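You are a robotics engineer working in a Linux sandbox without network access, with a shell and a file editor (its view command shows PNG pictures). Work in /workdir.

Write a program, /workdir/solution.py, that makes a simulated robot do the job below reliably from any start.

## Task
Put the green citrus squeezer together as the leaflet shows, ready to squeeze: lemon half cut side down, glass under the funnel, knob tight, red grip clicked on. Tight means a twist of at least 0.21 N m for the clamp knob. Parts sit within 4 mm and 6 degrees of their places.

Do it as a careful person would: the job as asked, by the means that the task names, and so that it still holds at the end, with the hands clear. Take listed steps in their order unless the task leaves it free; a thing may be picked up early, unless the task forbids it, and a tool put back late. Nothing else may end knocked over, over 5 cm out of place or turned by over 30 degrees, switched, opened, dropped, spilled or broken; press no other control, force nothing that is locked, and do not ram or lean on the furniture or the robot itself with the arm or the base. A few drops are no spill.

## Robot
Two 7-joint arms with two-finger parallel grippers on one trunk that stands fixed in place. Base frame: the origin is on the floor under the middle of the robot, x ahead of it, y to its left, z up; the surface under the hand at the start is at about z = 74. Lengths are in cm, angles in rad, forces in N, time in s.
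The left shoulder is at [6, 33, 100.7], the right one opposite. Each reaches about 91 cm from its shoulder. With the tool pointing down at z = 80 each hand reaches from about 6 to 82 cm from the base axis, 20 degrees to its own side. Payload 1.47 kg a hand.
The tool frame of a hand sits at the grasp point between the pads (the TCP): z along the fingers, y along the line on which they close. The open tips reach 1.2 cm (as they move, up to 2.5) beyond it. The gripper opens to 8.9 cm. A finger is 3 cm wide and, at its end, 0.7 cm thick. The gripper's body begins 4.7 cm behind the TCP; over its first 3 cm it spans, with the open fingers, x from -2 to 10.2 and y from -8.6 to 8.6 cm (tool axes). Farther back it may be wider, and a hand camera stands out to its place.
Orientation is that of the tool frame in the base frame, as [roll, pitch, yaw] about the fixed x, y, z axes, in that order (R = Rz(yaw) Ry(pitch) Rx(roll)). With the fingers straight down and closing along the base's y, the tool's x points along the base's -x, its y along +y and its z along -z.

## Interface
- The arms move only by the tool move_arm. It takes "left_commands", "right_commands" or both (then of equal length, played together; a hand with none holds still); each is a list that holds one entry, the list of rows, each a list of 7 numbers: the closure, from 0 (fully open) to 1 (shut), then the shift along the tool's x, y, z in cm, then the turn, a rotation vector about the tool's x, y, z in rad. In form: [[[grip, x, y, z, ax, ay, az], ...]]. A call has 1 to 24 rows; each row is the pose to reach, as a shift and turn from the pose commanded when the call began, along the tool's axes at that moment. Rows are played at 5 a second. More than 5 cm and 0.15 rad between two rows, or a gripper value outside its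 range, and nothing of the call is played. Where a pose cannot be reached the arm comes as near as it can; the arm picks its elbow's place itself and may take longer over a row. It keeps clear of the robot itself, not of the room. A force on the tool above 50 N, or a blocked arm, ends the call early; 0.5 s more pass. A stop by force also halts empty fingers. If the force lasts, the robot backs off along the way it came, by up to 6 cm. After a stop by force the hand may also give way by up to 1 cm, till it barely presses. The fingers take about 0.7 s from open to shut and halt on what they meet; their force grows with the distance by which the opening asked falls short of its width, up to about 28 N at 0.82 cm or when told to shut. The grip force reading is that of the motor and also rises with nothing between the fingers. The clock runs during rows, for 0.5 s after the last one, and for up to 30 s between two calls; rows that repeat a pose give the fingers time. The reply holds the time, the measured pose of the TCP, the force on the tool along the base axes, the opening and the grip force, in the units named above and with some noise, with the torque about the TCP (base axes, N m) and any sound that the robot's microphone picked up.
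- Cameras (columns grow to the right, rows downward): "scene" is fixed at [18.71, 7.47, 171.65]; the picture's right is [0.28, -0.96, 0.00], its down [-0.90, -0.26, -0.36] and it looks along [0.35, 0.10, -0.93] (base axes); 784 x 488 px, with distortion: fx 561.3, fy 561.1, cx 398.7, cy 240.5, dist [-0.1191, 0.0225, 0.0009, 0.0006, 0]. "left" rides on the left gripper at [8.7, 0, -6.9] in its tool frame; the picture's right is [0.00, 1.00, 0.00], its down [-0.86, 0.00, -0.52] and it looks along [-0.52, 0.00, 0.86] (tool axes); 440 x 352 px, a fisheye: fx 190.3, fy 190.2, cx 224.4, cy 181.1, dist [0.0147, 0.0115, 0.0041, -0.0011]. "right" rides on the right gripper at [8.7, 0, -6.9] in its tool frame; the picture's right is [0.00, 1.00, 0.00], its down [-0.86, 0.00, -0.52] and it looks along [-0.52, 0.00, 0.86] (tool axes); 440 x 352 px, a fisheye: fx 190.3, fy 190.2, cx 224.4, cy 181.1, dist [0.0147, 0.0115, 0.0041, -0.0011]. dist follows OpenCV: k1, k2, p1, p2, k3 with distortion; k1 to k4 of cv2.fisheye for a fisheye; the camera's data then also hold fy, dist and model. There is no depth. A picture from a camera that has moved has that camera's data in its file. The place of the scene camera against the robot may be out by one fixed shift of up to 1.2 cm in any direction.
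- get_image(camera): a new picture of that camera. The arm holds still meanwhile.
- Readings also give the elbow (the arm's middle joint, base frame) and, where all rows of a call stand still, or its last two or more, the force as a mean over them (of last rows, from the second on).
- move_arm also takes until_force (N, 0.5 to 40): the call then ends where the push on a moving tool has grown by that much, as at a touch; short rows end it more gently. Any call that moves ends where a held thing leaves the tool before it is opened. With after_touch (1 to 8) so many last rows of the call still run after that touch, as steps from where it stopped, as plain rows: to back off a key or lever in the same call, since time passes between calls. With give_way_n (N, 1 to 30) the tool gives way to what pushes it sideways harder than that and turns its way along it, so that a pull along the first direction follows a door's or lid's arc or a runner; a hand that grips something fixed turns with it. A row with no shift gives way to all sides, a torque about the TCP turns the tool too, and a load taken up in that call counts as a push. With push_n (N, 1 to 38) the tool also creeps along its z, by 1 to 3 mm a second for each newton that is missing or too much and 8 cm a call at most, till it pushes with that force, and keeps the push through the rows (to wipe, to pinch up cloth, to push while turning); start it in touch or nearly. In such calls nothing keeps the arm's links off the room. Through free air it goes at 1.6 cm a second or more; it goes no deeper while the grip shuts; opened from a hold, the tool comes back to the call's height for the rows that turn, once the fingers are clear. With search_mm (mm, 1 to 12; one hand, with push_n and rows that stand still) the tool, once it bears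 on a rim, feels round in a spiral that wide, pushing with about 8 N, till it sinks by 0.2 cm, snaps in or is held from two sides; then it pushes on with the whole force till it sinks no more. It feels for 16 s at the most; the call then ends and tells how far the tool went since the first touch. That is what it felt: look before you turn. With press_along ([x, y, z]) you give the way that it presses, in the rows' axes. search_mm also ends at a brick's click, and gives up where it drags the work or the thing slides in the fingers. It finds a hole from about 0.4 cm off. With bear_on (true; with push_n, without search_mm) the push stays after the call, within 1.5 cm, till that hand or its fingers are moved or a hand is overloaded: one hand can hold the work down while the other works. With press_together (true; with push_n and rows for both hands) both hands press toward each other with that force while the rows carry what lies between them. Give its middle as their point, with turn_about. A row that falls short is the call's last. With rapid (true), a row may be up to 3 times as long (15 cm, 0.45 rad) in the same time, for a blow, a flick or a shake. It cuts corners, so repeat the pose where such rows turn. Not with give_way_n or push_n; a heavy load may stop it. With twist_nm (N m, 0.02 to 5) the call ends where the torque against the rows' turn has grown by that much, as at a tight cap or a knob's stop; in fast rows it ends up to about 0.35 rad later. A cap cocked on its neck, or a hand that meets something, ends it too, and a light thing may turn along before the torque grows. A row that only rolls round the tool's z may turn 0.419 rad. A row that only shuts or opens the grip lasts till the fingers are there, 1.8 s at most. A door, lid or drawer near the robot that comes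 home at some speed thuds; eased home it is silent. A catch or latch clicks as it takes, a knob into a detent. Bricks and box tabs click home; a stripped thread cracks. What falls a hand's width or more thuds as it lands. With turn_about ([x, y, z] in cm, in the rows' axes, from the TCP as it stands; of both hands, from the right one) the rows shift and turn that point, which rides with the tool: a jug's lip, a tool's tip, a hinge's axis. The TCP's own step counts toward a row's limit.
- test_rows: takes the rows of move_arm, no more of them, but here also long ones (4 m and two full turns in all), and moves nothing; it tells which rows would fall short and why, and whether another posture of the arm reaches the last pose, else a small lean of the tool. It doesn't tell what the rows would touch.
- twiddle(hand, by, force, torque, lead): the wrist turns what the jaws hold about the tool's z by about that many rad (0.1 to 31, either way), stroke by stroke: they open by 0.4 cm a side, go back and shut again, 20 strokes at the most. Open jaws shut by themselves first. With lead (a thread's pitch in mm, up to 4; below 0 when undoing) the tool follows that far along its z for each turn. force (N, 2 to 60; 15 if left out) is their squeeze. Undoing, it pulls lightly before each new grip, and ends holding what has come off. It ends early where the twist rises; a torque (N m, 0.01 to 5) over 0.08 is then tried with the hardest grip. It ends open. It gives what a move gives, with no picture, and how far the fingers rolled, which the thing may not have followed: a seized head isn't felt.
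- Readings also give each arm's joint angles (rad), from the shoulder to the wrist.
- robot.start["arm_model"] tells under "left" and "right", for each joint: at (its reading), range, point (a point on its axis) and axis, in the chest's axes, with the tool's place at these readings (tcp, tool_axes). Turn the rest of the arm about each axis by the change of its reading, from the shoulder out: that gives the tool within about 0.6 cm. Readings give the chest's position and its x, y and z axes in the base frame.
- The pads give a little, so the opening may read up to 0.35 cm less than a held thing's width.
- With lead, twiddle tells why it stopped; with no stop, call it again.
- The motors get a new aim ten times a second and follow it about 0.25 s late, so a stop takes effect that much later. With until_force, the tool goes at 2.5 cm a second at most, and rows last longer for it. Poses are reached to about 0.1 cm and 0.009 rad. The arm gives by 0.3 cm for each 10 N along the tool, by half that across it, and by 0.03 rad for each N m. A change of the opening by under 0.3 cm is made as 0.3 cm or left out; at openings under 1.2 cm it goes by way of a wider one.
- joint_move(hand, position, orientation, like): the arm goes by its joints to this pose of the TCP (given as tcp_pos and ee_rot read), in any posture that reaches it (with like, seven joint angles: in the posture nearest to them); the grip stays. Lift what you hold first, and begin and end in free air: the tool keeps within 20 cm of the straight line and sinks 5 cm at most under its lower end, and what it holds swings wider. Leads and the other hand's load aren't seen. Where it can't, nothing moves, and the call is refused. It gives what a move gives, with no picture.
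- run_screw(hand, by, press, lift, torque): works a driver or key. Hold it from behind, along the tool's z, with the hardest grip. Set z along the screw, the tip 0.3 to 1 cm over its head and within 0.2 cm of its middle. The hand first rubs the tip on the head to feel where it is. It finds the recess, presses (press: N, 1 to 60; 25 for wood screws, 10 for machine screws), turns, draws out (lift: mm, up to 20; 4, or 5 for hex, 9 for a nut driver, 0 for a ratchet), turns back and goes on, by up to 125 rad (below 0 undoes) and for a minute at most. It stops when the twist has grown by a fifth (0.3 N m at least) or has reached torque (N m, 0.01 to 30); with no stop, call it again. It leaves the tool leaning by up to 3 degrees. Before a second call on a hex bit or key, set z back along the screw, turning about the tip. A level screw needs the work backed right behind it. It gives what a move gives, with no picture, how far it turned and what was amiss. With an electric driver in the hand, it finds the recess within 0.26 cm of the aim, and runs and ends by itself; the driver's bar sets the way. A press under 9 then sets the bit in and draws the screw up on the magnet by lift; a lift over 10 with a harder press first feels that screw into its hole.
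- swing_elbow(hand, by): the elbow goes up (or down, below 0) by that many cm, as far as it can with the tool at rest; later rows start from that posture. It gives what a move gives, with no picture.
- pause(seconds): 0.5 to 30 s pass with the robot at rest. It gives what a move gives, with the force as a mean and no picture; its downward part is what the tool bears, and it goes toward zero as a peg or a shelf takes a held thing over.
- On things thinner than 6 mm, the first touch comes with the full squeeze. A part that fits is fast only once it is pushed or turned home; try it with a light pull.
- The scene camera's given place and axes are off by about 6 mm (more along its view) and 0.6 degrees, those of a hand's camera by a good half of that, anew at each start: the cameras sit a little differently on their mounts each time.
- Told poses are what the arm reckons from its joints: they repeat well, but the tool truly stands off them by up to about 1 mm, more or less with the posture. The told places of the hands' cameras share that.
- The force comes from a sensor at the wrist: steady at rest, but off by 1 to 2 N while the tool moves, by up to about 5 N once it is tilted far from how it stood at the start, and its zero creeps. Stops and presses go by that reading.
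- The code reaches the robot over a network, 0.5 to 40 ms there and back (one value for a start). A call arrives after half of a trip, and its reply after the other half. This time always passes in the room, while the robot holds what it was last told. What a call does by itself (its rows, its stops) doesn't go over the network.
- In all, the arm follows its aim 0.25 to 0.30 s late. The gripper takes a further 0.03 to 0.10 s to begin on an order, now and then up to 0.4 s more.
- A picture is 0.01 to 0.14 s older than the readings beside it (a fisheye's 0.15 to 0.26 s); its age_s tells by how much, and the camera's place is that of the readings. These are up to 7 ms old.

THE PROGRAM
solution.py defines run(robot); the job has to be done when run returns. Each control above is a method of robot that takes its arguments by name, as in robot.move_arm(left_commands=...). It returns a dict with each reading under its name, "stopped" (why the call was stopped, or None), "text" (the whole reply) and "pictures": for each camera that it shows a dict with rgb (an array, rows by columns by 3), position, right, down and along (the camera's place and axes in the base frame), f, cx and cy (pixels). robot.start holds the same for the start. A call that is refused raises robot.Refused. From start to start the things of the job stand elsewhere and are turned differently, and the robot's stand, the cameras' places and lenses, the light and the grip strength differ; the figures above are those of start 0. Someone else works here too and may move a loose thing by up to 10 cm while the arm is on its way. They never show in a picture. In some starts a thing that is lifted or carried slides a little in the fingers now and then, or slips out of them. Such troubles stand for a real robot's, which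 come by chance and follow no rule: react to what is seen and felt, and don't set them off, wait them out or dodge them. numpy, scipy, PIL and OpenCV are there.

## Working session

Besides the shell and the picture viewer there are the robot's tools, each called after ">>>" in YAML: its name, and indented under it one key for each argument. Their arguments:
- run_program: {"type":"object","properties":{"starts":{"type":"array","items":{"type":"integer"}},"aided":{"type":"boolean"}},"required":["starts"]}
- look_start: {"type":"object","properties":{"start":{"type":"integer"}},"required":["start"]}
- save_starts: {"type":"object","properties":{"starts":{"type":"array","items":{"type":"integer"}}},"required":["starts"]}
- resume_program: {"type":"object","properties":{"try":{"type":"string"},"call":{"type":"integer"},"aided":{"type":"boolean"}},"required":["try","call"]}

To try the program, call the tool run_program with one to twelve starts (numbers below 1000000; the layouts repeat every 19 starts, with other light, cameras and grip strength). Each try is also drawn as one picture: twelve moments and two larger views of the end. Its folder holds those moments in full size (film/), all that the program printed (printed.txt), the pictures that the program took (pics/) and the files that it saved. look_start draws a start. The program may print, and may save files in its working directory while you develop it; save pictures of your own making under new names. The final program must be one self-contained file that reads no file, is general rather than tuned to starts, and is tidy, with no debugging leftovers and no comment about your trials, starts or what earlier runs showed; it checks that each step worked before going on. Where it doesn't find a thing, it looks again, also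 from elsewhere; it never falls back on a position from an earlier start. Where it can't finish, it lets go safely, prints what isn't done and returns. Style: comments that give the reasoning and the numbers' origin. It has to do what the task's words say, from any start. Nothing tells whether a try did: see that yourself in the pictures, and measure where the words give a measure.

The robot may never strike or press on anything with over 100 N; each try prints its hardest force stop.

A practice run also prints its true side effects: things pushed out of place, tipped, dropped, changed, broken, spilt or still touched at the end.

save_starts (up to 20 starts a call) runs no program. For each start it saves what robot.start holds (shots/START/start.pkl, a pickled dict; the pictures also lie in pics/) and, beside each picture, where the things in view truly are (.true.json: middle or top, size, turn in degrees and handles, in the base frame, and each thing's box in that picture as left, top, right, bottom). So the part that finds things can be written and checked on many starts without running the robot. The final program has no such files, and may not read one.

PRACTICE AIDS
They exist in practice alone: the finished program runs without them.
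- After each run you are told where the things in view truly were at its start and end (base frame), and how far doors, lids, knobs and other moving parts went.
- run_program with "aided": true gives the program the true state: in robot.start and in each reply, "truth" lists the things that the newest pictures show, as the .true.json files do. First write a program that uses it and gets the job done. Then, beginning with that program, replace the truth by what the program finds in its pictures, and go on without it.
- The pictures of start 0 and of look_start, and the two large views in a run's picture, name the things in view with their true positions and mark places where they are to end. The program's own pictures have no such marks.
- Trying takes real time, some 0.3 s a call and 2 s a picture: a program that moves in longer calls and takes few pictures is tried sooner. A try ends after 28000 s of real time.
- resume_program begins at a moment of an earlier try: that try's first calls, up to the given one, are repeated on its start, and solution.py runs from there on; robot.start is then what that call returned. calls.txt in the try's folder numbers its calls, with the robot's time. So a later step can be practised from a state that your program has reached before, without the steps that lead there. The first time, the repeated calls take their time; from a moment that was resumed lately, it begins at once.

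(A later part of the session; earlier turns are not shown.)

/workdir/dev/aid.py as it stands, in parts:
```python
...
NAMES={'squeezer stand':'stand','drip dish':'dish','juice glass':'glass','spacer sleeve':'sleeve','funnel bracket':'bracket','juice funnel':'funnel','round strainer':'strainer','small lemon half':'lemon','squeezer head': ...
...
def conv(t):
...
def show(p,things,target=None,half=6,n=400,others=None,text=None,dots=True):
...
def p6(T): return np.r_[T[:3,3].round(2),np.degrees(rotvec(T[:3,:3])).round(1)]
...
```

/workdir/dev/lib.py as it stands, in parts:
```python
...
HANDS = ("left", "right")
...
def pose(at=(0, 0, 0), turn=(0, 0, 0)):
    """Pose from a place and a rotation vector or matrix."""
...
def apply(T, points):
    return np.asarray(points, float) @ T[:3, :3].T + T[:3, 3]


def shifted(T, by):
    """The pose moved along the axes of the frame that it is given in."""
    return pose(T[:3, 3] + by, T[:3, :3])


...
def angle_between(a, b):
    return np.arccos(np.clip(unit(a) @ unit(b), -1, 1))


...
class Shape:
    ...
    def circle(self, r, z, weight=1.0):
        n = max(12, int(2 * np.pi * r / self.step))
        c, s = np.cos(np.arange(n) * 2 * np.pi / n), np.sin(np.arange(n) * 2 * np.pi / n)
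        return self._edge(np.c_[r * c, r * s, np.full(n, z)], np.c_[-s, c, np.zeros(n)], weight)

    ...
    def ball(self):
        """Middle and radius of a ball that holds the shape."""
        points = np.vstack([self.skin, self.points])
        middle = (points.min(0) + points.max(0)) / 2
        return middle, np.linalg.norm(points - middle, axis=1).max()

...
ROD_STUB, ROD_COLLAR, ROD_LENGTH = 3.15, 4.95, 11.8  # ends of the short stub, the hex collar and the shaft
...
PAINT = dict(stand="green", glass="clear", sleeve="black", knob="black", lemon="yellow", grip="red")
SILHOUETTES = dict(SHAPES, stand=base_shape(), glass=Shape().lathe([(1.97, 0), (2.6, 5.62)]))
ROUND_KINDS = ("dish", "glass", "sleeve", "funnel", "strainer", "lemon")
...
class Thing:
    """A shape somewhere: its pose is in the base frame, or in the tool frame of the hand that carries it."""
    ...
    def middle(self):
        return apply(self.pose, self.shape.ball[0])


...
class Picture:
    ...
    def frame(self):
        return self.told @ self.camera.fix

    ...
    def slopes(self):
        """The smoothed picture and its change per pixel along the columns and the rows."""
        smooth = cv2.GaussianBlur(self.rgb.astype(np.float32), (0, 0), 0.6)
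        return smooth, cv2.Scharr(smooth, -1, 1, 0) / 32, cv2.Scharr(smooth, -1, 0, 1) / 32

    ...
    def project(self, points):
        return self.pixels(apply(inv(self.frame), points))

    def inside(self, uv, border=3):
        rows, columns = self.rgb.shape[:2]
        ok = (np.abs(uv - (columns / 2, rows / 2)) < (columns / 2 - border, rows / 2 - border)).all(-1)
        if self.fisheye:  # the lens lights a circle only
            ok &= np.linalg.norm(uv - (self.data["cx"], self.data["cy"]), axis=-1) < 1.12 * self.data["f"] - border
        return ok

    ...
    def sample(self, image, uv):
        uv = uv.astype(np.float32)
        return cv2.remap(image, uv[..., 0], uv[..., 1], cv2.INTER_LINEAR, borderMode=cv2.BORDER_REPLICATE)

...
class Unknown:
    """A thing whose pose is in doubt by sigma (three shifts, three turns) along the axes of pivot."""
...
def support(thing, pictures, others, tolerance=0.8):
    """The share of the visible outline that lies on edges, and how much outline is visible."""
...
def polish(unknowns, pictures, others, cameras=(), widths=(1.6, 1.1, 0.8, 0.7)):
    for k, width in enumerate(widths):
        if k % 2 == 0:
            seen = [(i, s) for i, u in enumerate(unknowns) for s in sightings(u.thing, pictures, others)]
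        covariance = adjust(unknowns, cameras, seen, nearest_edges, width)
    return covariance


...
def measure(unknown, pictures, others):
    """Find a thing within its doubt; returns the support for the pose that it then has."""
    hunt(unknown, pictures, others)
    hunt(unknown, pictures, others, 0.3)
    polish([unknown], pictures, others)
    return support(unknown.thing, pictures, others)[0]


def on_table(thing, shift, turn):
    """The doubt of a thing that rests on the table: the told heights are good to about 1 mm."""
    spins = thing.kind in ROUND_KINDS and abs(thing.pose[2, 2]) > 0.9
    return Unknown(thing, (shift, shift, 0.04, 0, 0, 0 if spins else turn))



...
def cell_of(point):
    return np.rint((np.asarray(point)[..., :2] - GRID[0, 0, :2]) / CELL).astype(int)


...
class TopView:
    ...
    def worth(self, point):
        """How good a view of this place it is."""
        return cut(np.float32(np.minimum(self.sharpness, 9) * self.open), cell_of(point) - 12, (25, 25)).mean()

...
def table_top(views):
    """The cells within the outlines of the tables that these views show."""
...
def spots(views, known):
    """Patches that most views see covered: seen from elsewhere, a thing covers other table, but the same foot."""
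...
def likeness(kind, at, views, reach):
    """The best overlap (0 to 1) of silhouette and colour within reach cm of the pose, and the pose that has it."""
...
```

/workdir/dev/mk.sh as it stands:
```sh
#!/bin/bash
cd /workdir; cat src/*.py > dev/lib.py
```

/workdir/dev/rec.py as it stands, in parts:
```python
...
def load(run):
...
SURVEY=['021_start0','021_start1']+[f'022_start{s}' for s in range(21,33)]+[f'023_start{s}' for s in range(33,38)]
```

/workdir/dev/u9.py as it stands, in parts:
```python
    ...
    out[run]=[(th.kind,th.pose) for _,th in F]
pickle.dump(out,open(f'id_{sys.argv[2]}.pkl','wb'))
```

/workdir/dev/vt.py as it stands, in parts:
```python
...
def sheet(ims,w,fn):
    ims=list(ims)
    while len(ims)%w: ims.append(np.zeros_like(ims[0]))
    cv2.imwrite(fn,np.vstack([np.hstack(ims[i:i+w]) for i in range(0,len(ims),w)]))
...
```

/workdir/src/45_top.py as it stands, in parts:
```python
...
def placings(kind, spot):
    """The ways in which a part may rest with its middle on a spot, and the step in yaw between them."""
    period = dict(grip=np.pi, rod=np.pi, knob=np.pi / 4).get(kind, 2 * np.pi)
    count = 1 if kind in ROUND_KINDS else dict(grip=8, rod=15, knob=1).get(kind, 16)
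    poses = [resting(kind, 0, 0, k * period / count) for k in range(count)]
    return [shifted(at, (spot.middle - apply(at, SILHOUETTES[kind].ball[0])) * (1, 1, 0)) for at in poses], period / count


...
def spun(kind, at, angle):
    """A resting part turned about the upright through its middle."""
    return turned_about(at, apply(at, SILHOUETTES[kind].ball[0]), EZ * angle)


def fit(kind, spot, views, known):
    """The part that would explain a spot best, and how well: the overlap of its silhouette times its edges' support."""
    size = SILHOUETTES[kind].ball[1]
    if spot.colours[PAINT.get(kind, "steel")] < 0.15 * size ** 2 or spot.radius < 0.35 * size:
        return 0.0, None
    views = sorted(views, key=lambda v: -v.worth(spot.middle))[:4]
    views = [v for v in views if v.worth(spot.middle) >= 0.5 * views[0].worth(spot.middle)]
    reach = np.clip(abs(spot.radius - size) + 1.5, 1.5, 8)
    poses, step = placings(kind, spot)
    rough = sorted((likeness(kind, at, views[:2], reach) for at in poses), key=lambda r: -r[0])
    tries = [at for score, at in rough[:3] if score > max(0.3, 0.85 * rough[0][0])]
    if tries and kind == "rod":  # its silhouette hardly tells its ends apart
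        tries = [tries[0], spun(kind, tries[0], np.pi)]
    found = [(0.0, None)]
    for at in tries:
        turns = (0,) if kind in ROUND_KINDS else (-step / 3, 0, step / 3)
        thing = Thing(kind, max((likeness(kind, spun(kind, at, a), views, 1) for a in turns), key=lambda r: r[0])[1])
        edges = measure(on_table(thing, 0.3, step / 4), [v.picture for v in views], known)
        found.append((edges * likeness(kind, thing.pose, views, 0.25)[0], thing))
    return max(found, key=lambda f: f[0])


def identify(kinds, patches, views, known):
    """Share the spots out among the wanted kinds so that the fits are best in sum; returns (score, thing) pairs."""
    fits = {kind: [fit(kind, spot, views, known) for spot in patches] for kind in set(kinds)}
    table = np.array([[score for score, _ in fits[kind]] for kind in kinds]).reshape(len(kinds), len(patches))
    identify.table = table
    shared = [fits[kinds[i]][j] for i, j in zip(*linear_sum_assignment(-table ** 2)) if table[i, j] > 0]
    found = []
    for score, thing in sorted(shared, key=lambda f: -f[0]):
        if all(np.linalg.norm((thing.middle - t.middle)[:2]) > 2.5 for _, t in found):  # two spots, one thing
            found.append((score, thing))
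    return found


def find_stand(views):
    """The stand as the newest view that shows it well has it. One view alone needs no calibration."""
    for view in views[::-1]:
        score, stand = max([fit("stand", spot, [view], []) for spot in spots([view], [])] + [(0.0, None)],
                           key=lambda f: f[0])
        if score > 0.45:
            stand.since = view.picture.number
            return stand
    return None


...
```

View /workdir/start0/pics/000_scene.png

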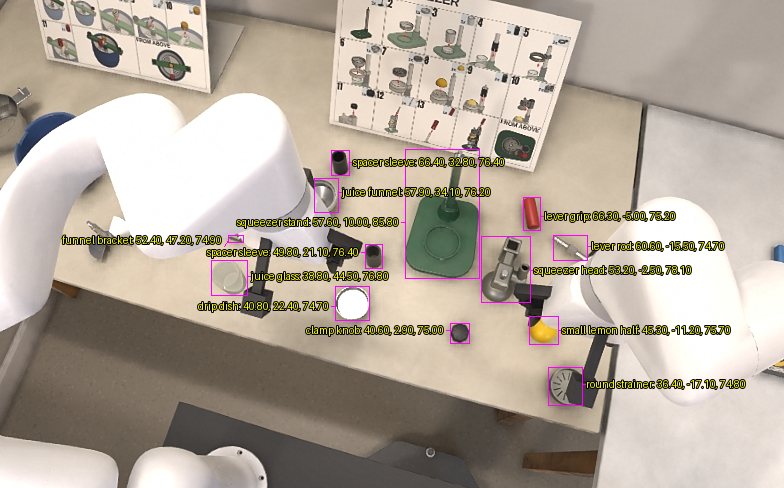

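```bash
cd /workdir/dev; ./mk.sh; cat > w1.py <<'E'
from rec import *
cal=pickle.load(open('cal1.pkl','rb'))
ids={**pickle.load(open('id_a.pkl','rb')),**pickle.load(open('id_b.pkl','rb'))}
ims=[]
for run in SURVEY[eval(sys.argv[1])]:
    b,P=load(run)
    fx,sp,lp=cal[run]
    for h,f in zip(HANDS,fx): b.cameras[h].fix=f
    t=[t for t in b.truth if t['name']=='lever rod'][0]; print(run,t['centre'],t['yaw'],t['tilt'],t['size'],t['foot_top_z'])
    th=conv(t)
    Q=sorted([p for p in P[1:] if p.inside(p.project(th.middle),25)],key=lambda p:np.linalg.norm(p.frame[:3,3]-th.middle))
    ims+=[show(Q[0],[th],half=7.5,n=400,text=run,dots=False),show(Q[0],[th],half=7.5,n=400)]
sheet(ims,4,'/workdir/v/a.png')
E
export OMP_NUM_THREADS=1 OPENBLAS_NUM_THREADS=1; python w1.py 'slice(0,6)'
```

```text
021_start0 [60.6, -15.5, 74.7] 69.0 92 [1.5, 1.7, 11.8] [73.8, 75.7]
021_start1 [83.1, -21.3, 74.7] 113.0 92 [1.5, 1.7, 11.8] [73.8, 75.7]
022_start21 [66.5, -8.9, 74.7] 123.0 92 [1.5, 1.7, 11.8] [73.8, 75.7]
022_start22 [76.8, -18.2, 74.7] 91.0 92 [1.5, 1.7, 11.8] [73.8, 75.7]
022_start23 [59.8, -9.7, 74.7] 99.0 92 [1.5, 1.7, 11.8] [73.8, 75.7]
022_start24 [57.8, -28.2, 74.7] 81.0 92 [1.5, 1.7, 11.8] [73.8, 75.7]
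```

View /workdir/v/a.png

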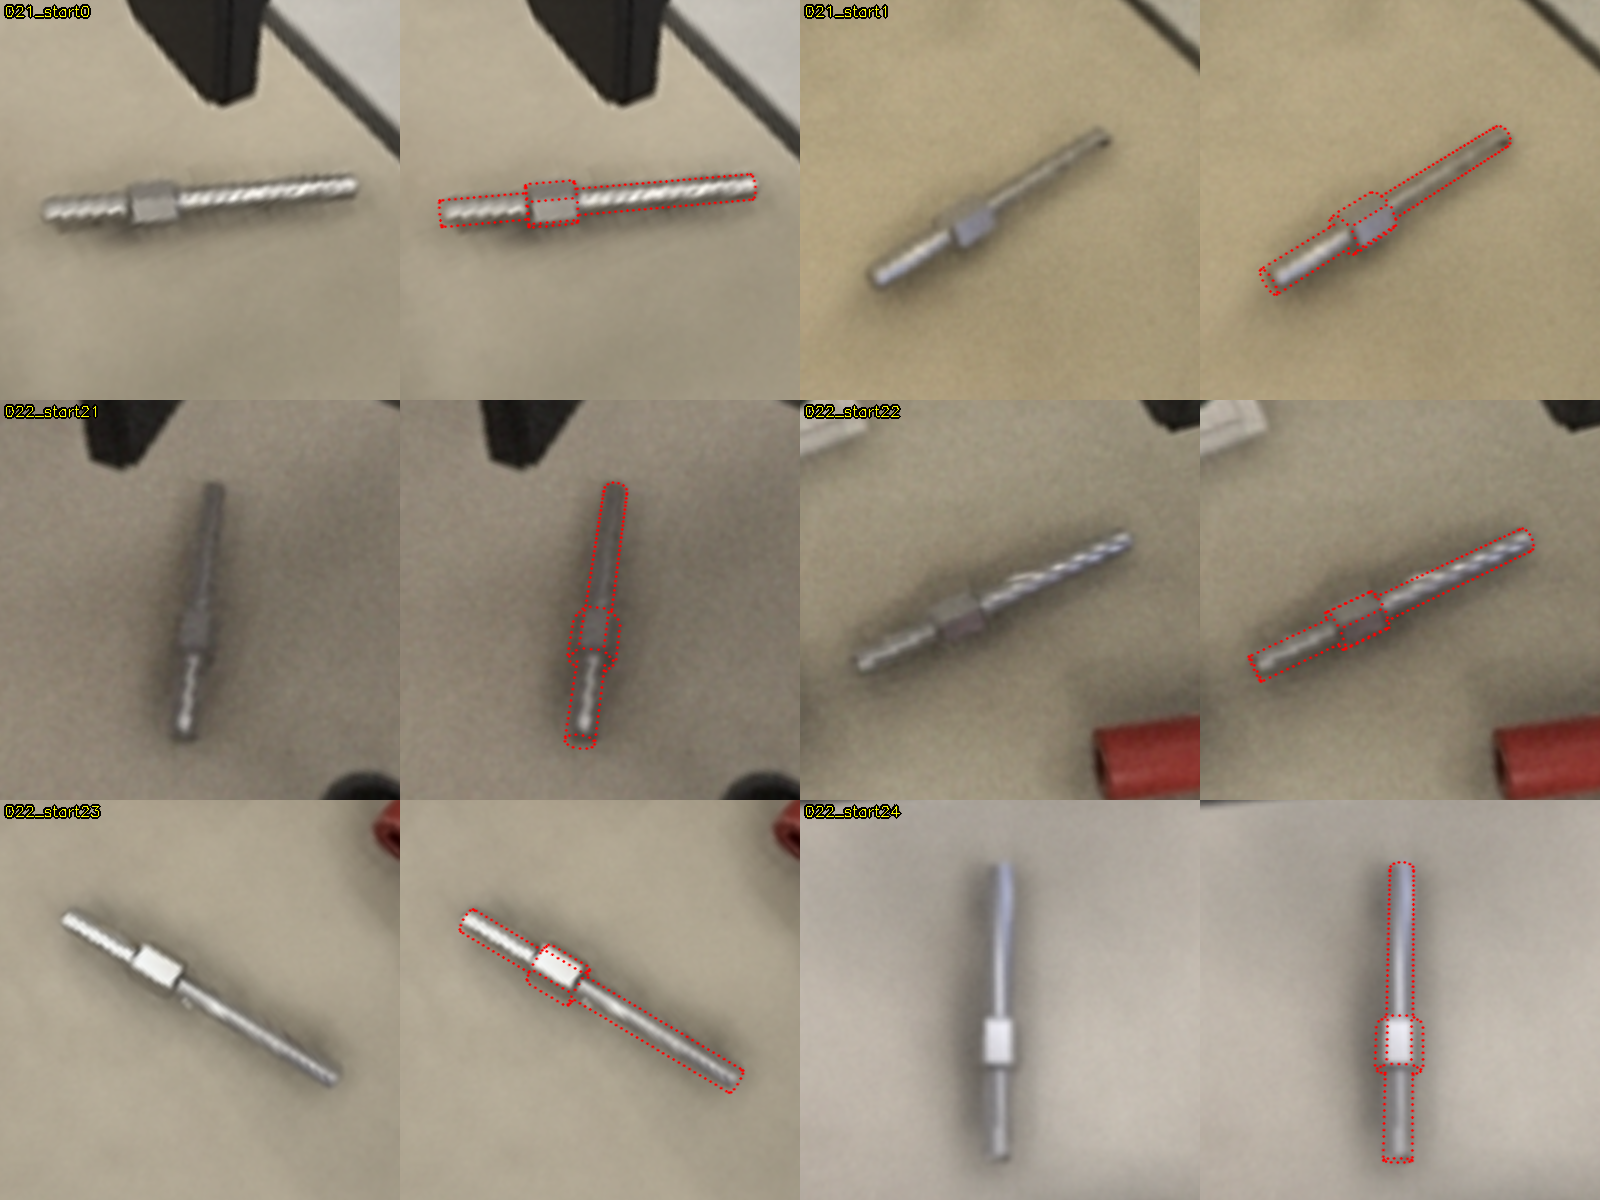

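```bash
cd /workdir/dev; cat > w2.py <<'E'
from rec import *
cal=pickle.load(open('cal1.pkl','rb'))
ims=[]
for run in SURVEY[eval(sys.argv[1])]:
    b,P=load(run)
    fx,sp,lp=cal[run]
    for h,f in zip(HANDS,fx): b.cameras[h].fix=f
    st=Thing('stand',sp); lf=Thing('leaflet',lp); known=[st,lf]
    Q=P[2 if run=='022_start25' else 1:]
    V=[TopView(p) for p in Q]
    S=spots(V,known)
    tr=conv([t for t in b.truth if t['name']=='lever rod'][0])
    F=[(fit('rod',s,V,known),s) for s in S]; F=[f for f in F if f[0][1] is not None]; F.sort(key=lambda f:-f[0][0])
    o=[]
    for (sc,th),s in F[:3]:
        vs=sorted(V,key=lambda v:-v.worth(s.middle))[:4]; vs=[v for v in vs if v.worth(s.middle)>=.5*vs[0].worth(s.middle)]
        e=p6(inv(tr.pose)@th.pose); true=np.linalg.norm(th.middle-tr.middle)<2
        o.append(f"{'*' if true else ''}{sc:.2f} L{likeness('rod',th.pose,vs,.25)[0]:.2f} r{s.radius:.1f} t{s.thickness:.1f} A{len(s.points)*CELL**2:.0f} w{vs[0].worth(s.middle):.1f} "+(f'{(th.middle-tr.middle)[:2].round(1)} {np.degrees(angle_between(th.pose[:3,2],tr.pose[:3,2])):.0f}' if true else f'{th.middle[:2].round(0)}'))
        if not true and sc>.22 and len(ims)<12: ims.append(show(vs[0].picture,[th],half=9,n=300,text=run))
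    print(run[9:],' | '.join(o),flush=True)
if ims: sheet(ims,4,f'/workdir/v/{sys.argv[2]}.png')
E
export OMP_NUM_THREADS=1 OPENBLAS_NUM_THREADS=1; (python w2.py 'slice(0,10)' a > a.txt & python w2.py 'slice(10,19)' b > b.txt; wait); cat a.txt b.txt
```

```text
0 *0.27 L0.55 r6.1 t2.5 A22 w5.0 [-0.8  0.5] 0 | 0.22 L0.48 r9.6 t5.6 A113 w4.1 [ 58. -50.] | 0.15 L0.58 r4.2 t3.0 A18 w2.9 [58. 71.]
1 *0.26 L0.59 r5.8 t2.1 A19 w7.9 [-0.9 -0.2] 0 | 0.24 L0.49 r2.5 t2.5 A8 w4.1 [86. -5.] | 0.15 L0.47 r10.4 t5.5 A99 w2.5 [77. 52.]
21 *0.34 L0.81 r5.7 t2.1 A17 w5.6 [0.  0.2] 1 | 0.25 L0.56 r9.5 t5.1 A97 w4.0 [ 58. -50.] | 0.17 L0.49 r9.9 t5.0 A89 w2.8 [66. 68.]
22 *0.30 L0.76 r6.1 t2.5 A23 w6.1 [-0.2  0.1] 175 | 0.17 L0.48 r3.7 t2.5 A12 w2.9 [67. 61.] | 0.15 L0.55 r5.8 t3.2 A26 w1.6 [61. 70.]
23 *0.40 L0.85 r6.1 t2.1 A17 w8.0 [0.2 0.1] 1 | 0.21 L0.45 r9.4 t6.0 A50 w2.7 [ 64. -54.] | 0.15 L0.49 r3.6 t2.2 A12 w2.9 [63. 66.]
24 0.35 L0.64 r6.8 t3.0 A32 w1.4 [77. 59.] | 0.26 L0.57 r2.5 t2.5 A9 w2.3 [39. 68.] | *0.21 L0.50 r6.1 t2.0 A18 w7.5 [-0.7  0.3] 0
25 *0.36 L0.76 r6.0 t2.5 A21 w4.6 [-0.4  0. ] 175 | 0.19 L0.45 r8.9 t4.5 A51 w2.6 [42. 70.] | 0.16 L0.63 r3.8 t3.2 A19 w2.6 [57. 72.]
26 *0.37 L0.82 r6.0 t2.5 A21 w7.8 [-0.2  0.2] 1 | 0.29 L0.61 r3.6 t1.0 A6 w1.8 [86. 34.] | 0.20 L0.45 r9.8 t6.0 A119 w4.0 [ 58. -50.]
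27 *0.24 L0.56 r5.9 t2.5 A20 w7.4 [-0.7  0.1] 0 | 0.24 L0.55 r29.7 t5.0 A125 w6.1 [ 56. -39.] | 0.19 L0.54 r10.1 t9.1 A120 w2.9 [63. 68.]
28 0.34 L0.53 r5.7 t1.6 A13 w2.2 [ 83. -29.] | 0.32 L0.57 r8.8 t4.9 A49 w2.1 [77. 55.] | *0.26 L0.64 r5.8 t2.1 A19 w7.6 [-0.7 -0.3] 0
29 *0.27 L0.55 r5.9 t1.8 A16 w7.2 [-0.7  0.1] 0 | 0.27 L0.52 r8.6 t3.9 A58 w0.7 [77. 61.] | 0.15 L0.36 r10.6 t4.5 A87 w3.4 [66. 47.]
30 *0.26 L0.57 r6.1 t2.0 A19 w6.6 [-0.8  0.2] 1 | 0.21 L0.58 r5.5 t4.3 A31 w1.5 [77. 61.] | 0.19 L0.58 r3.8 t2.5 A15 w3.5 [58. 62.]
31 *0.27 L0.67 r6.1 t2.1 A19 w8.0 [-0.4 -0.3] 1 | 0.22 L0.53 r9.7 t8.4 A106 w2.9 [64. 68.] | 0.17 L0.47 r4.2 t2.5 A14 w3.4 [63. 57.]
32 *0.32 L0.78 r6.0 t2.0 A19 w7.7 [-0.2 -0. ] 176 | 0.21 L0.49 r9.5 t5.1 A98 w4.0 [ 58. -50.] | 0.18 L0.63 r3.6 t2.1 A12 w2.8 [57. 72.]
33 0.41 L0.75 r3.8 t1.0 A6 w1.4 [89. 27.] | 0.30 L0.52 r3.9 t3.2 A16 w1.3 [77. 61.] | *0.23 L0.50 r6.1 t1.8 A16 w7.1 [ 0.7 -0.2] 1
34 *0.34 L0.79 r6.0 t2.5 A21 w7.2 [-0.4  0.1] 176 | 0.17 L0.49 r9.3 t6.6 A79 w2.8 [63. 68.] | 0.15 L0.44 r4.1 t3.0 A21 w3.4 [62. 56.]
35 *0.38 L0.84 r6.1 t2.5 A20 w7.4 [-0.4  0.2] 0 | 0.21 L0.53 r3.7 t2.7 A13 w1.3 [90. -1.] | 0.18 L0.43 r10.8 t5.0 A98 w2.7 [71. 64.]
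36 *0.41 L0.87 r5.9 t2.0 A16 w7.3 [0.1 0.1] 1 | 0.19 L0.46 r10.6 t8.1 A107 w3.0 [60. 70.] | 0.18 L0.58 r3.6 t2.5 A12 w3.7 [58. 57.]
37 *0.36 L0.72 r6.2 t3.0 A29 w4.8 [0.4 0.2] 1 | 0.16 L0.47 r4.5 t2.5 A14 w1.7 [93. 25.] | 0.14 L0.52 r3.9 t2.2 A13 w3.5 [68. 62.]
```

```bash
cd /workdir; python - <<'E'
import re
p='src/45_top.py'; s=open(p).read()
old=s[s.index('def fit(kind, spot'):s.index('def find_stand')]
new='''def fit(kind, spot, views, known):
    """The part that would explain a spot best, and how well: the overlap of its silhouette times its edges' support."""
    size = SILHOUETTES[kind].ball[1]
    if spot.colours[PAINT.get(kind, "steel")] < 0.15 * size ** 2 or spot.radius < (0.8 if kind == "rod" else 0.35) * size:
        return 0.0, None
    views = sorted(views, key=lambda v: -v.worth(spot.middle))[:4]
    views = [v for v in views if v.worth(spot.middle) >= 0.5 * views[0].worth(spot.middle)]
    pictures = [v.picture for v in views]
    reach = np.clip(abs(spot.radius - size) + 1.5, 1.5, 8)
    poses, step = placings(kind, spot)
    rough = sorted((likeness(kind, at, views[:2], reach) for at in poses), key=lambda r: -r[0])
    found = [(0.0, None)]
    for at in [at for score, at in rough[:3] if score > max(0.3, 0.85 * rough[0][0])]:
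        turns = (0,) if kind in ROUND_KINDS else np.arange(-2, 3) * step / 5
        thing = Thing(kind, max((likeness(kind, spun(kind, at, a), views, 1) for a in turns), key=lambda r: r[0])[1])
        if kind == "rod":
            edges = rod_ends(thing, pictures)
        else:
            edges = measure(on_table(thing, 0.3, step / 4), pictures, known)
        found.append((edges * likeness(kind, thing.pose, views, 0.25)[0], thing))
    return max(found, key=lambda f: f[0])


def rod_ends(rod, pictures):
    """Slide the rod, and turn it end for end, to where its middle line changes at its ends and at the collar's.

    Its long edges are of no use: the polished steel mirrors the table. Returns how clear the changes are (0 to 1).
    """
    along = np.arange(-25, 10 * ROD_LENGTH + 26) / 10
    strip = np.stack(np.meshgrid((0.0,), (-0.25, 0, 0.25), along, indexing="ij"), -1)[0]
    strip[..., 0] -= 0.35  # the top of the rod
    change = np.zeros(len(along))
    for picture in pictures:
        colour = np.log(picture.sample(picture.slopes[0], picture.project(apply(rod.pose, strip))) + 10)
        step = np.linalg.norm(ndimage.gaussian_filter1d(colour, 2, axis=1, order=1), axis=2).mean(0)
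        change += step / (step + 3 * np.median(step) + 1e-6) / len(pictures)
    marks = np.array([0, ROD_STUB, ROD_COLLAR, ROD_LENGTH])
    clear, slide, turned = max((np.interp(slide + (ROD_LENGTH - marks if turned else marks), along, change).mean(), slide, turned)
                               for slide in np.arange(-10, 11) / 10 for turned in (False, True))
    rod.pose = shifted(rod.pose, slide * rod.pose[:3, 2] * (1, 1, 0))
    rod.pose = spun("rod", rod.pose, np.pi * turned)
    return clear


def identify(kinds, patches, views, known):
    """Share the spots out among the wanted kinds so that the fits are best in sum; returns (score, thing) pairs."""
    fits = {kind: [fit(kind, spot, views, known) for spot in patches] for kind in set(kinds)}
    table = np.array([[score for score, _ in fits[kind]] for kind in kinds]).reshape(len(kinds), len(patches))
    shared = [fits[kinds[i]][j] for i, j in zip(*linear_sum_assignment(-table ** 2)) if table[i, j] > 0]
    found = []
    for score, thing in sorted(shared, key=lambda f: -f[0]):
        if all(np.linalg.norm((thing.middle - t.middle)[:2]) > 2.5 for _, t in found):  # two spots, one thing
            found.append((score, thing))
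    return found


'''
open(p,'w').write(s.replace(old,new))
E
cd dev; ./mk.sh; export OMP_NUM_THREADS=1 OPENBLAS_NUM_THREADS=1; (python w2.py 'slice(0,10)' a > a.txt & python w2.py 'slice(10,19)' b > b.txt; wait); cat a.txt b.txt | cut -c1-150
```

```text
0 *0.42 L0.86 r6.1 t2.5 A22 w5.0 [-0.1 -0.1] 2 | 0.21 L0.45 r5.9 t5.4 A40 w2.4 [38. 71.] | 0.21 L0.45 r9.6 t5.6 A113 w4.1 [ 58. -49.]
1 *0.51 L0.86 r5.8 t2.1 A19 w7.9 [-0.2 -0.1] 0 | 0.22 L0.62 r5.8 t3.2 A26 w1.6 [61. 71.] | 0.16 L0.43 r6.6 t3.8 A54 w6.0 [64. 37.]
21 *0.41 L0.81 r5.7 t2.1 A17 w5.6 [ 0.1 -0.1] 1 | 0.26 L0.61 r5.0 t4.2 A25 w2.5 [44. 70.] | 0.23 L0.54 r9.5 t5.1 A97 w4.0 [ 58. -50.]
22 *0.34 L0.80 r6.1 t2.5 A23 w6.1 [-0.  -0.2] 0 | 0.22 L0.62 r5.8 t3.2 A26 w1.6 [62. 71.] | 0.16 L0.41 r6.3 t4.0 A54 w8.1 [59. 28.]
23 *0.52 L0.85 r6.1 t2.1 A17 w8.0 [0.  0.1] 1 | 0.24 L0.54 r9.4 t6.0 A50 w2.7 [ 63. -54.] | 0.20 L0.38 r5.8 t5.4 A55 w3.4 [45. 69.]
24 *0.49 L0.83 r6.1 t2.0 A18 w7.5 [ 0.1 -0.2] 2 | 0.21 L0.41 r6.8 t3.0 A32 w1.4 [78. 59.] | 0.17 L0.42 r10.7 t8.1 A109 w2.9 [48. 68.]
25 *0.42 L0.81 r6.0 t2.5 A21 w4.6 [0.1 0.2] 3 | 0.23 L0.49 r9.5 t5.4 A100 w4.0 [ 58. -49.] | 0.22 L0.44 r8.9 t4.5 A51 w2.6 [42. 70.]
26 *0.46 L0.81 r6.0 t2.5 A21 w7.8 [ 0.1 -0. ] 1 | 0.26 L0.47 r5.2 t6.0 A53 w2.6 [42. 73.] | 0.25 L0.54 r5.6 t4.9 A36 w1.6 [81. 66.]
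27 *0.40 L0.76 r5.9 t2.5 A20 w7.4 [ 0.1 -0.1] 4 | 0.20 L0.54 r10.1 t9.1 A120 w2.9 [63. 67.] | 0.17 L0.54 r29.7 t5.0 A125 w6.1 [ 56. -39.]
28 *0.45 L0.80 r5.8 t2.1 A19 w7.6 [-0. -0.] 2 | 0.36 L0.73 r5.7 t1.6 A13 w2.2 [ 82. -29.] | 0.29 L0.53 r8.8 t4.9 A49 w2.1 [78. 57.]
29 *0.44 L0.83 r5.9 t1.8 A16 w7.2 [-0.1  0. ] 2 | 0.17 L0.36 r5.2 t5.3 A52 w4.4 [39. 57.] | 0.17 L0.42 r10.7 t7.6 A98 w2.8 [48. 67.]
30 *0.42 L0.86 r6.1 t2.0 A19 w6.6 [-0.1  0. ] 1 | 0.23 L0.59 r5.5 t4.3 A31 w1.5 [77. 61.] | 0.22 L0.41 r5.4 t5.0 A51 w3.8 [39. 61.]
31 *0.42 L0.76 r6.1 t2.1 A19 w8.0 [ 0.3 -0.1] 1 | 0.20 L0.52 r9.7 t8.4 A106 w2.9 [63. 67.] | 0.17 L0.35 r4.8 t5.5 A49 w4.3 [44. 56.]
32 *0.42 L0.81 r6.0 t2.0 A19 w7.7 [-0.  0.] 0 | 0.17 L0.42 r9.5 t5.1 A98 w4.0 [ 58. -50.] | 0.17 L0.38 r6.8 t4.3 A59 w5.8 [63. 43.]
33 *0.44 L0.85 r6.1 t1.8 A16 w7.1 [-0.   0.1] 0 | 0.21 L0.39 r10.7 t5.0 A99 w3.2 [62. 59.] | 0.20 L0.41 r5.5 t5.3 A53 w3.5 [39. 61.]
34 *0.39 L0.82 r6.0 t2.5 A21 w7.2 [-0.2  0.1] 2 | 0.20 L0.48 r9.3 t6.6 A79 w2.8 [62. 67.] | 0.16 L0.42 r6.5 t4.0 A53 w7.3 [61. 33.]
35 *0.49 L0.85 r6.1 t2.5 A20 w7.4 [-0.1 -0.1] 1 | 0.27 L0.63 r8.8 t5.0 A41 w2.6 [ 63. -54.] | 0.25 L0.40 r5.7 t5.7 A61 w3.4 [44. 68.]
36 *0.53 L0.88 r5.9 t2.0 A16 w7.3 [-0.   0.1] 1 | 0.30 L0.54 r7.7 t5.0 A54 w1.4 [79. 56.] | 0.18 L0.49 r10.6 t8.1 A107 w3.0 [57. 67.]
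37 *0.38 L0.71 r6.2 t3.0 A29 w4.8 [-0.1  0.2] 1 | 0.25 L0.51 r4.8 t4.3 A26 w1.7 [91. 56.] | 0.17 L0.43 r6.2 t3.5 A47 w7.4 [81. 25.]
```

```bash
cd /workdir/dev; cat > w3.py <<'E'
from rec import *
cal=pickle.load(open('cal1.pkl','rb')); out={}
KINDS=[k for k,_ in STEPS]; ims=[]
for run in SURVEY[eval(sys.argv[1])]:
    b,P=load(run); t0=time.time()
    fx,sp,lp=cal[run]
    for h,f in zip(HANDS,fx): b.cameras[h].fix=f
    st=Thing('stand',sp); lf=Thing('leaflet',lp); known=[st,lf]
    Q=P[2 if run=='022_start25' else 1:]
    V=[TopView(p) for p in Q]; kinds=list(KINDS)
    for r in range(2):
        if kinds:
            for sc,th in identify(kinds,spots(V,known),V,known):
                known.append(th); kinds.remove(th.kind)
    S=spots(V,known)
    tr=[conv(t) for t in b.truth if t['name'] in NAMES]; o=[]
    for th in known[2:]:
        e=min(np.linalg.norm(t.middle-th.middle) for t in tr if t.kind==th.kind)
        if e>.25: o.append(f'{th.kind} {e:.2f}')
    skin=np.vstack([apply(t.pose,t.shape.skin) for t in known if t is not lf])[:,:2]; tree=cKDTree(skin)
    oth=[t for t in b.truth if t['name'] not in NAMES]
    for s in S:
        d=tree.query(s.points[:,:2])[0].min()
        if d<10:
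            n=min(oth,key=lambda t:np.linalg.norm(np.subtract(t['centre'][:2],s.middle[:2]))); dn=np.linalg.norm(np.subtract(n['centre'][:2],s.middle[:2]))
            o.append(f"[d{d:.0f} {s.middle[0]:.0f},{s.middle[1]:.0f} r{s.radius:.0f} t{s.thickness:.1f} {n['name'].split()[-1][:6]+'%.0f'%(n['foot_top_z'][1]-74) if dn<max(3,s.radius) else '-'}]")
    print(run[9:],kinds,*o,flush=True)
    out[run]=[(th.kind,th.pose) for th in known]
    im=np.full(GRID.shape[:2]+(3,),255,np.uint8); im[table_top(V)]=220
    for s in S: c=cell_of(s.points); im[c[:,0],c[:,1]]=(0,0,255)
    for t in known:
        c=cell_of(apply(t.pose,t.shape.skin)); c=c[(c>=0).all(1)&(c<GRID.shape[:2]).all(1)]; im[c[:,0],c[:,1]]=(0,128,0)
    for t in oth: c=cell_of(t['centre']); cv2.circle(im,(int(c[1]),int(c[0])),3,(255,0,0),-1)
    ims.append(lab(np.ascontiguousarray(im[::-1,::-1]),run))
pickle.dump(out,open(f'id_{sys.argv[2]}.pkl','wb')); sheet(ims,3,f'/workdir/v/{sys.argv[2]}.png')
E
export OMP_NUM_THREADS=1 OPENBLAS_NUM_THREADS=1; (python w3.py 'slice(0,9)' a > a.txt & python w3.py 'slice(9,19)' b > b.txt; wait); cat a.txt b.txt
```

```text
0 [] [d9 50,61 r2 t3.0 nut2] [d0 58,34 r4 t2.1 -] [d8 65,65 r10 t4.9 bridge1]
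1 [] glass 0.32 [d9 52,52 r3 t2.7 knob3] [d7 60,51 r2 t2.5 nut2] [d0 66,22 r3 t1.6 -] [d9 76,-41 r8 t6.0 -] [d10 75,56 r10 t5.5 -] [d8 90,-10 r3 t2.5 -]
21 [] [d8 50,62 r2 t3.0 nut2] [d7 65,65 r10 t5.0 bridge1] [d0 68,35 r4 t1.8 -]
22 [] glass 0.29 [d0 48,16 r3 t1.8 -] [d5 75,56 r11 t5.2 bridge1]
23 [] [d10 70,61 r11 t5.0 -] [d0 71,26 r3 t1.5 -] [d8 85,-10 r2 t1.0 -]
24 [] [d6 41,46 r3 t3.0 knob3] [d4 50,46 r2 t2.7 nut2] [d0 60,23 r4 t1.8 -] [d8 64,51 r10 t4.5 bridge1]
25 [] rod 0.28 [d0 59,26 r4 t2.0 -] [d10 65,63 r8 t5.0 -]
26 [] [d0 38,-18 r2 t1.8 -] [d9 41,61 r2 t3.5 knob3] [d0 47,29 r4 t1.8 -] [d0 46,-8 r2 t1.0 -] [d1 61,47 r2 t1.0 -] [d5 65,65 r10 t5.0 bridge1]
27 [] [d4 56,-36 r30 t5.0 -] [d0 44,6 r3 t1.4 -] [d1 48,-19 r2 t2.1 -] [d9 55,46 r2 t2.9 nut2] [d3 73,-6 r2 t1.4 -]
28 [] knob 0.29 [d0 48,-26 r2 t1.0 -] [d0 68,1 r4 t1.8 -] [d7 84,-29 r6 t1.6 -]
29 [] [d0 54,19 r4 t1.8 -] [d7 65,51 r11 t4.5 bridge1]
30 [] [d1 42,25 r2 t2.2 -] [d0 57,-11 r2 t0.7 -] [d7 65,56 r11 t4.5 bridge1] [d0 66,16 r2 t1.0 -] [d0 67,12 r2 t1.0 -] [d9 78,-25 r2 t2.0 -]
31 [] rod 0.28 [d8 56,46 r2 t2.5 nut2] [d0 64,11 r3 t1.1 -] [d6 70,51 r11 t5.0 -]
32 [] [d0 64,31 r3 t1.8 -] [d8 64,65 r10 t4.6 bridge1]
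33 [] dish 0.31 bracket 0.30 [d0 36,17 r4 t1.6 -] [d0 45,-12 r2 t1.0 -]
34 [] [d0 46,-26 r1 t1.1 -] [d9 55,46 r2 t3.0 nut2] [d0 71,11 r4 t1.8 -] [d8 70,51 r11 t5.0 -]
35 [] [d4 46,56 r2 t3.4 knob3] [d0 50,-25 r4 t1.5 -] [d3 55,56 r2 t3.2 nut2] [d9 56,63 r2 t3.5 nut1] [d0 73,4 r4 t1.5 -]
36 [] [d6 41,47 r3 t2.7 knob3] [d7 50,46 r2 t2.5 nut2] [d0 64,14 r4 t1.6 -] [d5 65,51 r11 t4.6 bridge1]
37 [] [d0 52,42 r4 t1.6 -] [d3 51,52 r2 t2.9 knob3] [d7 60,51 r2 t2.5 nut2] [d5 75,56 r11 t5.0 bridge1] [d5 81,-6 r1 t1.8 -] [d3 84,-2 r2 t2.9 -] [d8 95,23 r5 t2.5 -]
```

View /workdir/v/a.png

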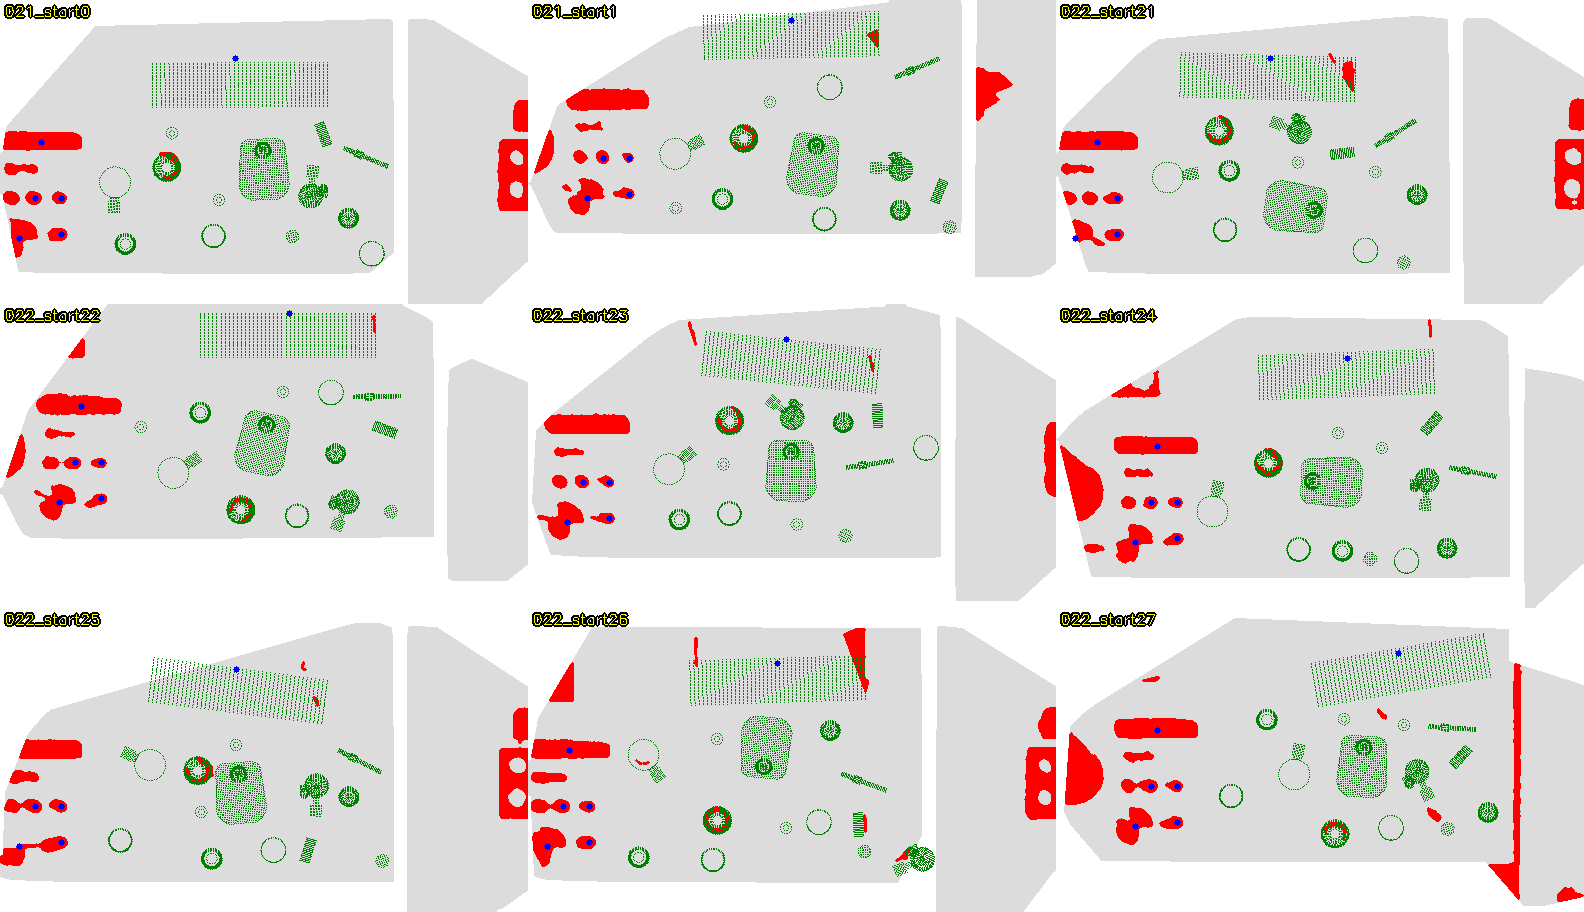

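```bash
cd /workdir/dev; cat > w4.py <<'E'
# cameras from the parts at their true places
from rec import *
cal=pickle.load(open('cal1.pkl','rb')); out={}
ids={**pickle.load(open('id_a.pkl','rb')),**pickle.load(open('id_b.pkl','rb'))}
for run in SURVEY[eval(sys.argv[1])]:
    b,P=load(run); t0=time.time()
    fx,sp,lp=cal[run]; cams=[b.cameras[h] for h in HANDS]
    for c,f in zip(cams,fx): c.fix=f
    Q=P[2 if run=='022_start25' else 1:]
    things=[Thing(k,T) for k,T in ids[run]]; st=things[0]
    tr=[conv(t) for t in b.truth if t['name'] in NAMES]; U=[]
    for th in things[2:]:
        t=min((t for t in tr if t.kind==th.kind),key=lambda t:np.linalg.norm(t.middle-th.middle))
        if th.kind in ROUND_KINDS+('knob',):
            th.pose=shifted(th.pose,t.middle-th.middle); U.append(Unknown(th,(.02,.02,.01,0,0,.05 if th.kind=='knob' else 0)))
        elif th.kind in('head','bracket'): U.append(Unknown(th,(.3,.3,.01,0,0,.05)))
    U.append(Unknown(st,(.3,.3,.3,0,0,.02),pose(st.pose[:3,3])))
    polish(U,Q,things,cams,(2.2,1.8,1.5,1.2,1,.8,.7,.7))
    t=conv([t for t in P[4].truth+b.truth if 'stand' in t['name']][0])
    print(run[9:],p6(inv(t.pose)@st.pose)[[0,1,2,5]],*[p6(inv(f)@c.fix) for c,f in zip(cams,fx)],flush=True)
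    out[run]=([c.fix for c in cams],[(t.kind,t.pose) for t in things])
pickle.dump(out,open(f'tc_{sys.argv[2]}.pkl','wb'))
E
export OMP_NUM_THREADS=1 OPENBLAS_NUM_THREADS=1; (python w4.py 'slice(0,9)' a > a.txt & python w4.py 'slice(9,19)' b > b.txt; wait); cat a.txt b.txt
```

```text
0 [-0.    0.05  0.18 -0.6 ] [ 0.04 -0.09 -0.04 -0.2   0.   -0.  ] [ 0.14  0.02 -0.05  0.   -0.3  -0.1 ]
1 [-0.09  0.05  0.12 -0.8 ] [-0.05  0.05 -0.06  0.2   0.1  -0.  ] [ 0.1   0.09 -0.03  0.3  -0.2   0.1 ]
21 [-0.02  0.06  0.17 -0.3 ] [ 0.03  0.08 -0.04  0.2  -0.   -0.  ] [ 0.1   0.14 -0.06  0.3  -0.3   0.1 ]
22 [-0.03  0.07  0.21 -0.3 ] [ 0.06  0.11  0.02  0.3  -0.3   0.1 ] [ 0.01  0.12 -0.06  0.2  -0.1  -0.  ]
23 [-0.05 -0.07  0.2  -0.2 ] [-0.05  0.09  0.04  0.2   0.1  -0.1 ] [ 0.08  0.01  0.01  0.1  -0.2  -0.  ]
24 [-0.03  0.01  0.18 -0.6 ] [-0.02  0.18  0.03  0.4   0.    0.  ] [-0.02  0.   -0.02 -0.1   0.1   0.1 ]
25 [-0.01  0.06  0.22 -0.2 ] [ 0.06  0.09 -0.04  0.1  -0.2  -0.  ] [ 0.1   0.06 -0.06  0.1  -0.3   0.1 ]
26 [-0.07  0.01  0.17 -0.2 ] [ 0.01 -0.04 -0.01 -0.1  -0.    0.  ] [ 0.08  0.01 -0.03 -0.   -0.3   0.  ]
27 [0.02 0.02 0.24 0.1 ] [-0.04  0.11 -0.04  0.2   0.1  -0.2 ] [ 0.03 -0.01 -0.01  0.1  -0.1  -0.1 ]
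28 [-0.04  0.02  0.15 -0.5 ] [-0.    0.05 -0.02  0.2  -0.   -0.  ] [ 0.06 -0.02 -0.04  0.2  -0.2   0.  ]
29 [-0.05  0.03  0.21 -0.1 ] [ 0.02  0.06  0.    0.2  -0.   -0.  ] [ 0.06  0.06 -0.04  0.1  -0.2  -0.  ]
30 [ 0.01  0.08  0.2  -0.6 ] [ 0.02  0.02 -0.03  0.1   0.   -0.1 ] [ 0.03  0.01 -0.02  0.1  -0.   -0.3 ]
31 [-0.06 -0.03  0.18 -0.2 ] [-0.04  0.09  0.02  0.3   0.1  -0.2 ] [ 0.05  0.12  0.04  0.3  -0.1   0.  ]
32 [-0.02  0.04  0.19  0.1 ] [ 0.08  0.03  0.04  0.   -0.2   0.1 ] [ 0.07  0.02  0.06  0.1  -0.2   0.1 ]
33 [ 0.07  0.11  0.2  -0.4 ] [ 0.12  0.17 -0.06  0.2  -0.4  -0.1 ] [ 0.04  0.03 -0.01  0.   -0.1   0.  ]
34 [0.08 0.   0.21 0.3 ] [ 0.08  0.01  0.05  0.   -0.2   0.  ] [-0.    0.08  0.01  0.2   0.   -0.  ]
35 [ 0.05 -0.04  0.23  0.  ] [ 0.09  0.02  0.05  0.   -0.3  -0.  ] [-0.03  0.1   0.05  0.2   0.   -0.1 ]
36 [-0.06 -0.05  0.19  0.2 ] [-0.04  0.06 -0.    0.2   0.1  -0.2 ] [ 0.04  0.09 -0.01  0.3  -0.1   0.  ]
37 [-0.03 -0.08  0.2   0.  ] [-0.    0.03  0.05  0.   -0.   -0.1 ] [ 0.03  0.05  0.01  0.   -0.1   0.1 ]
```

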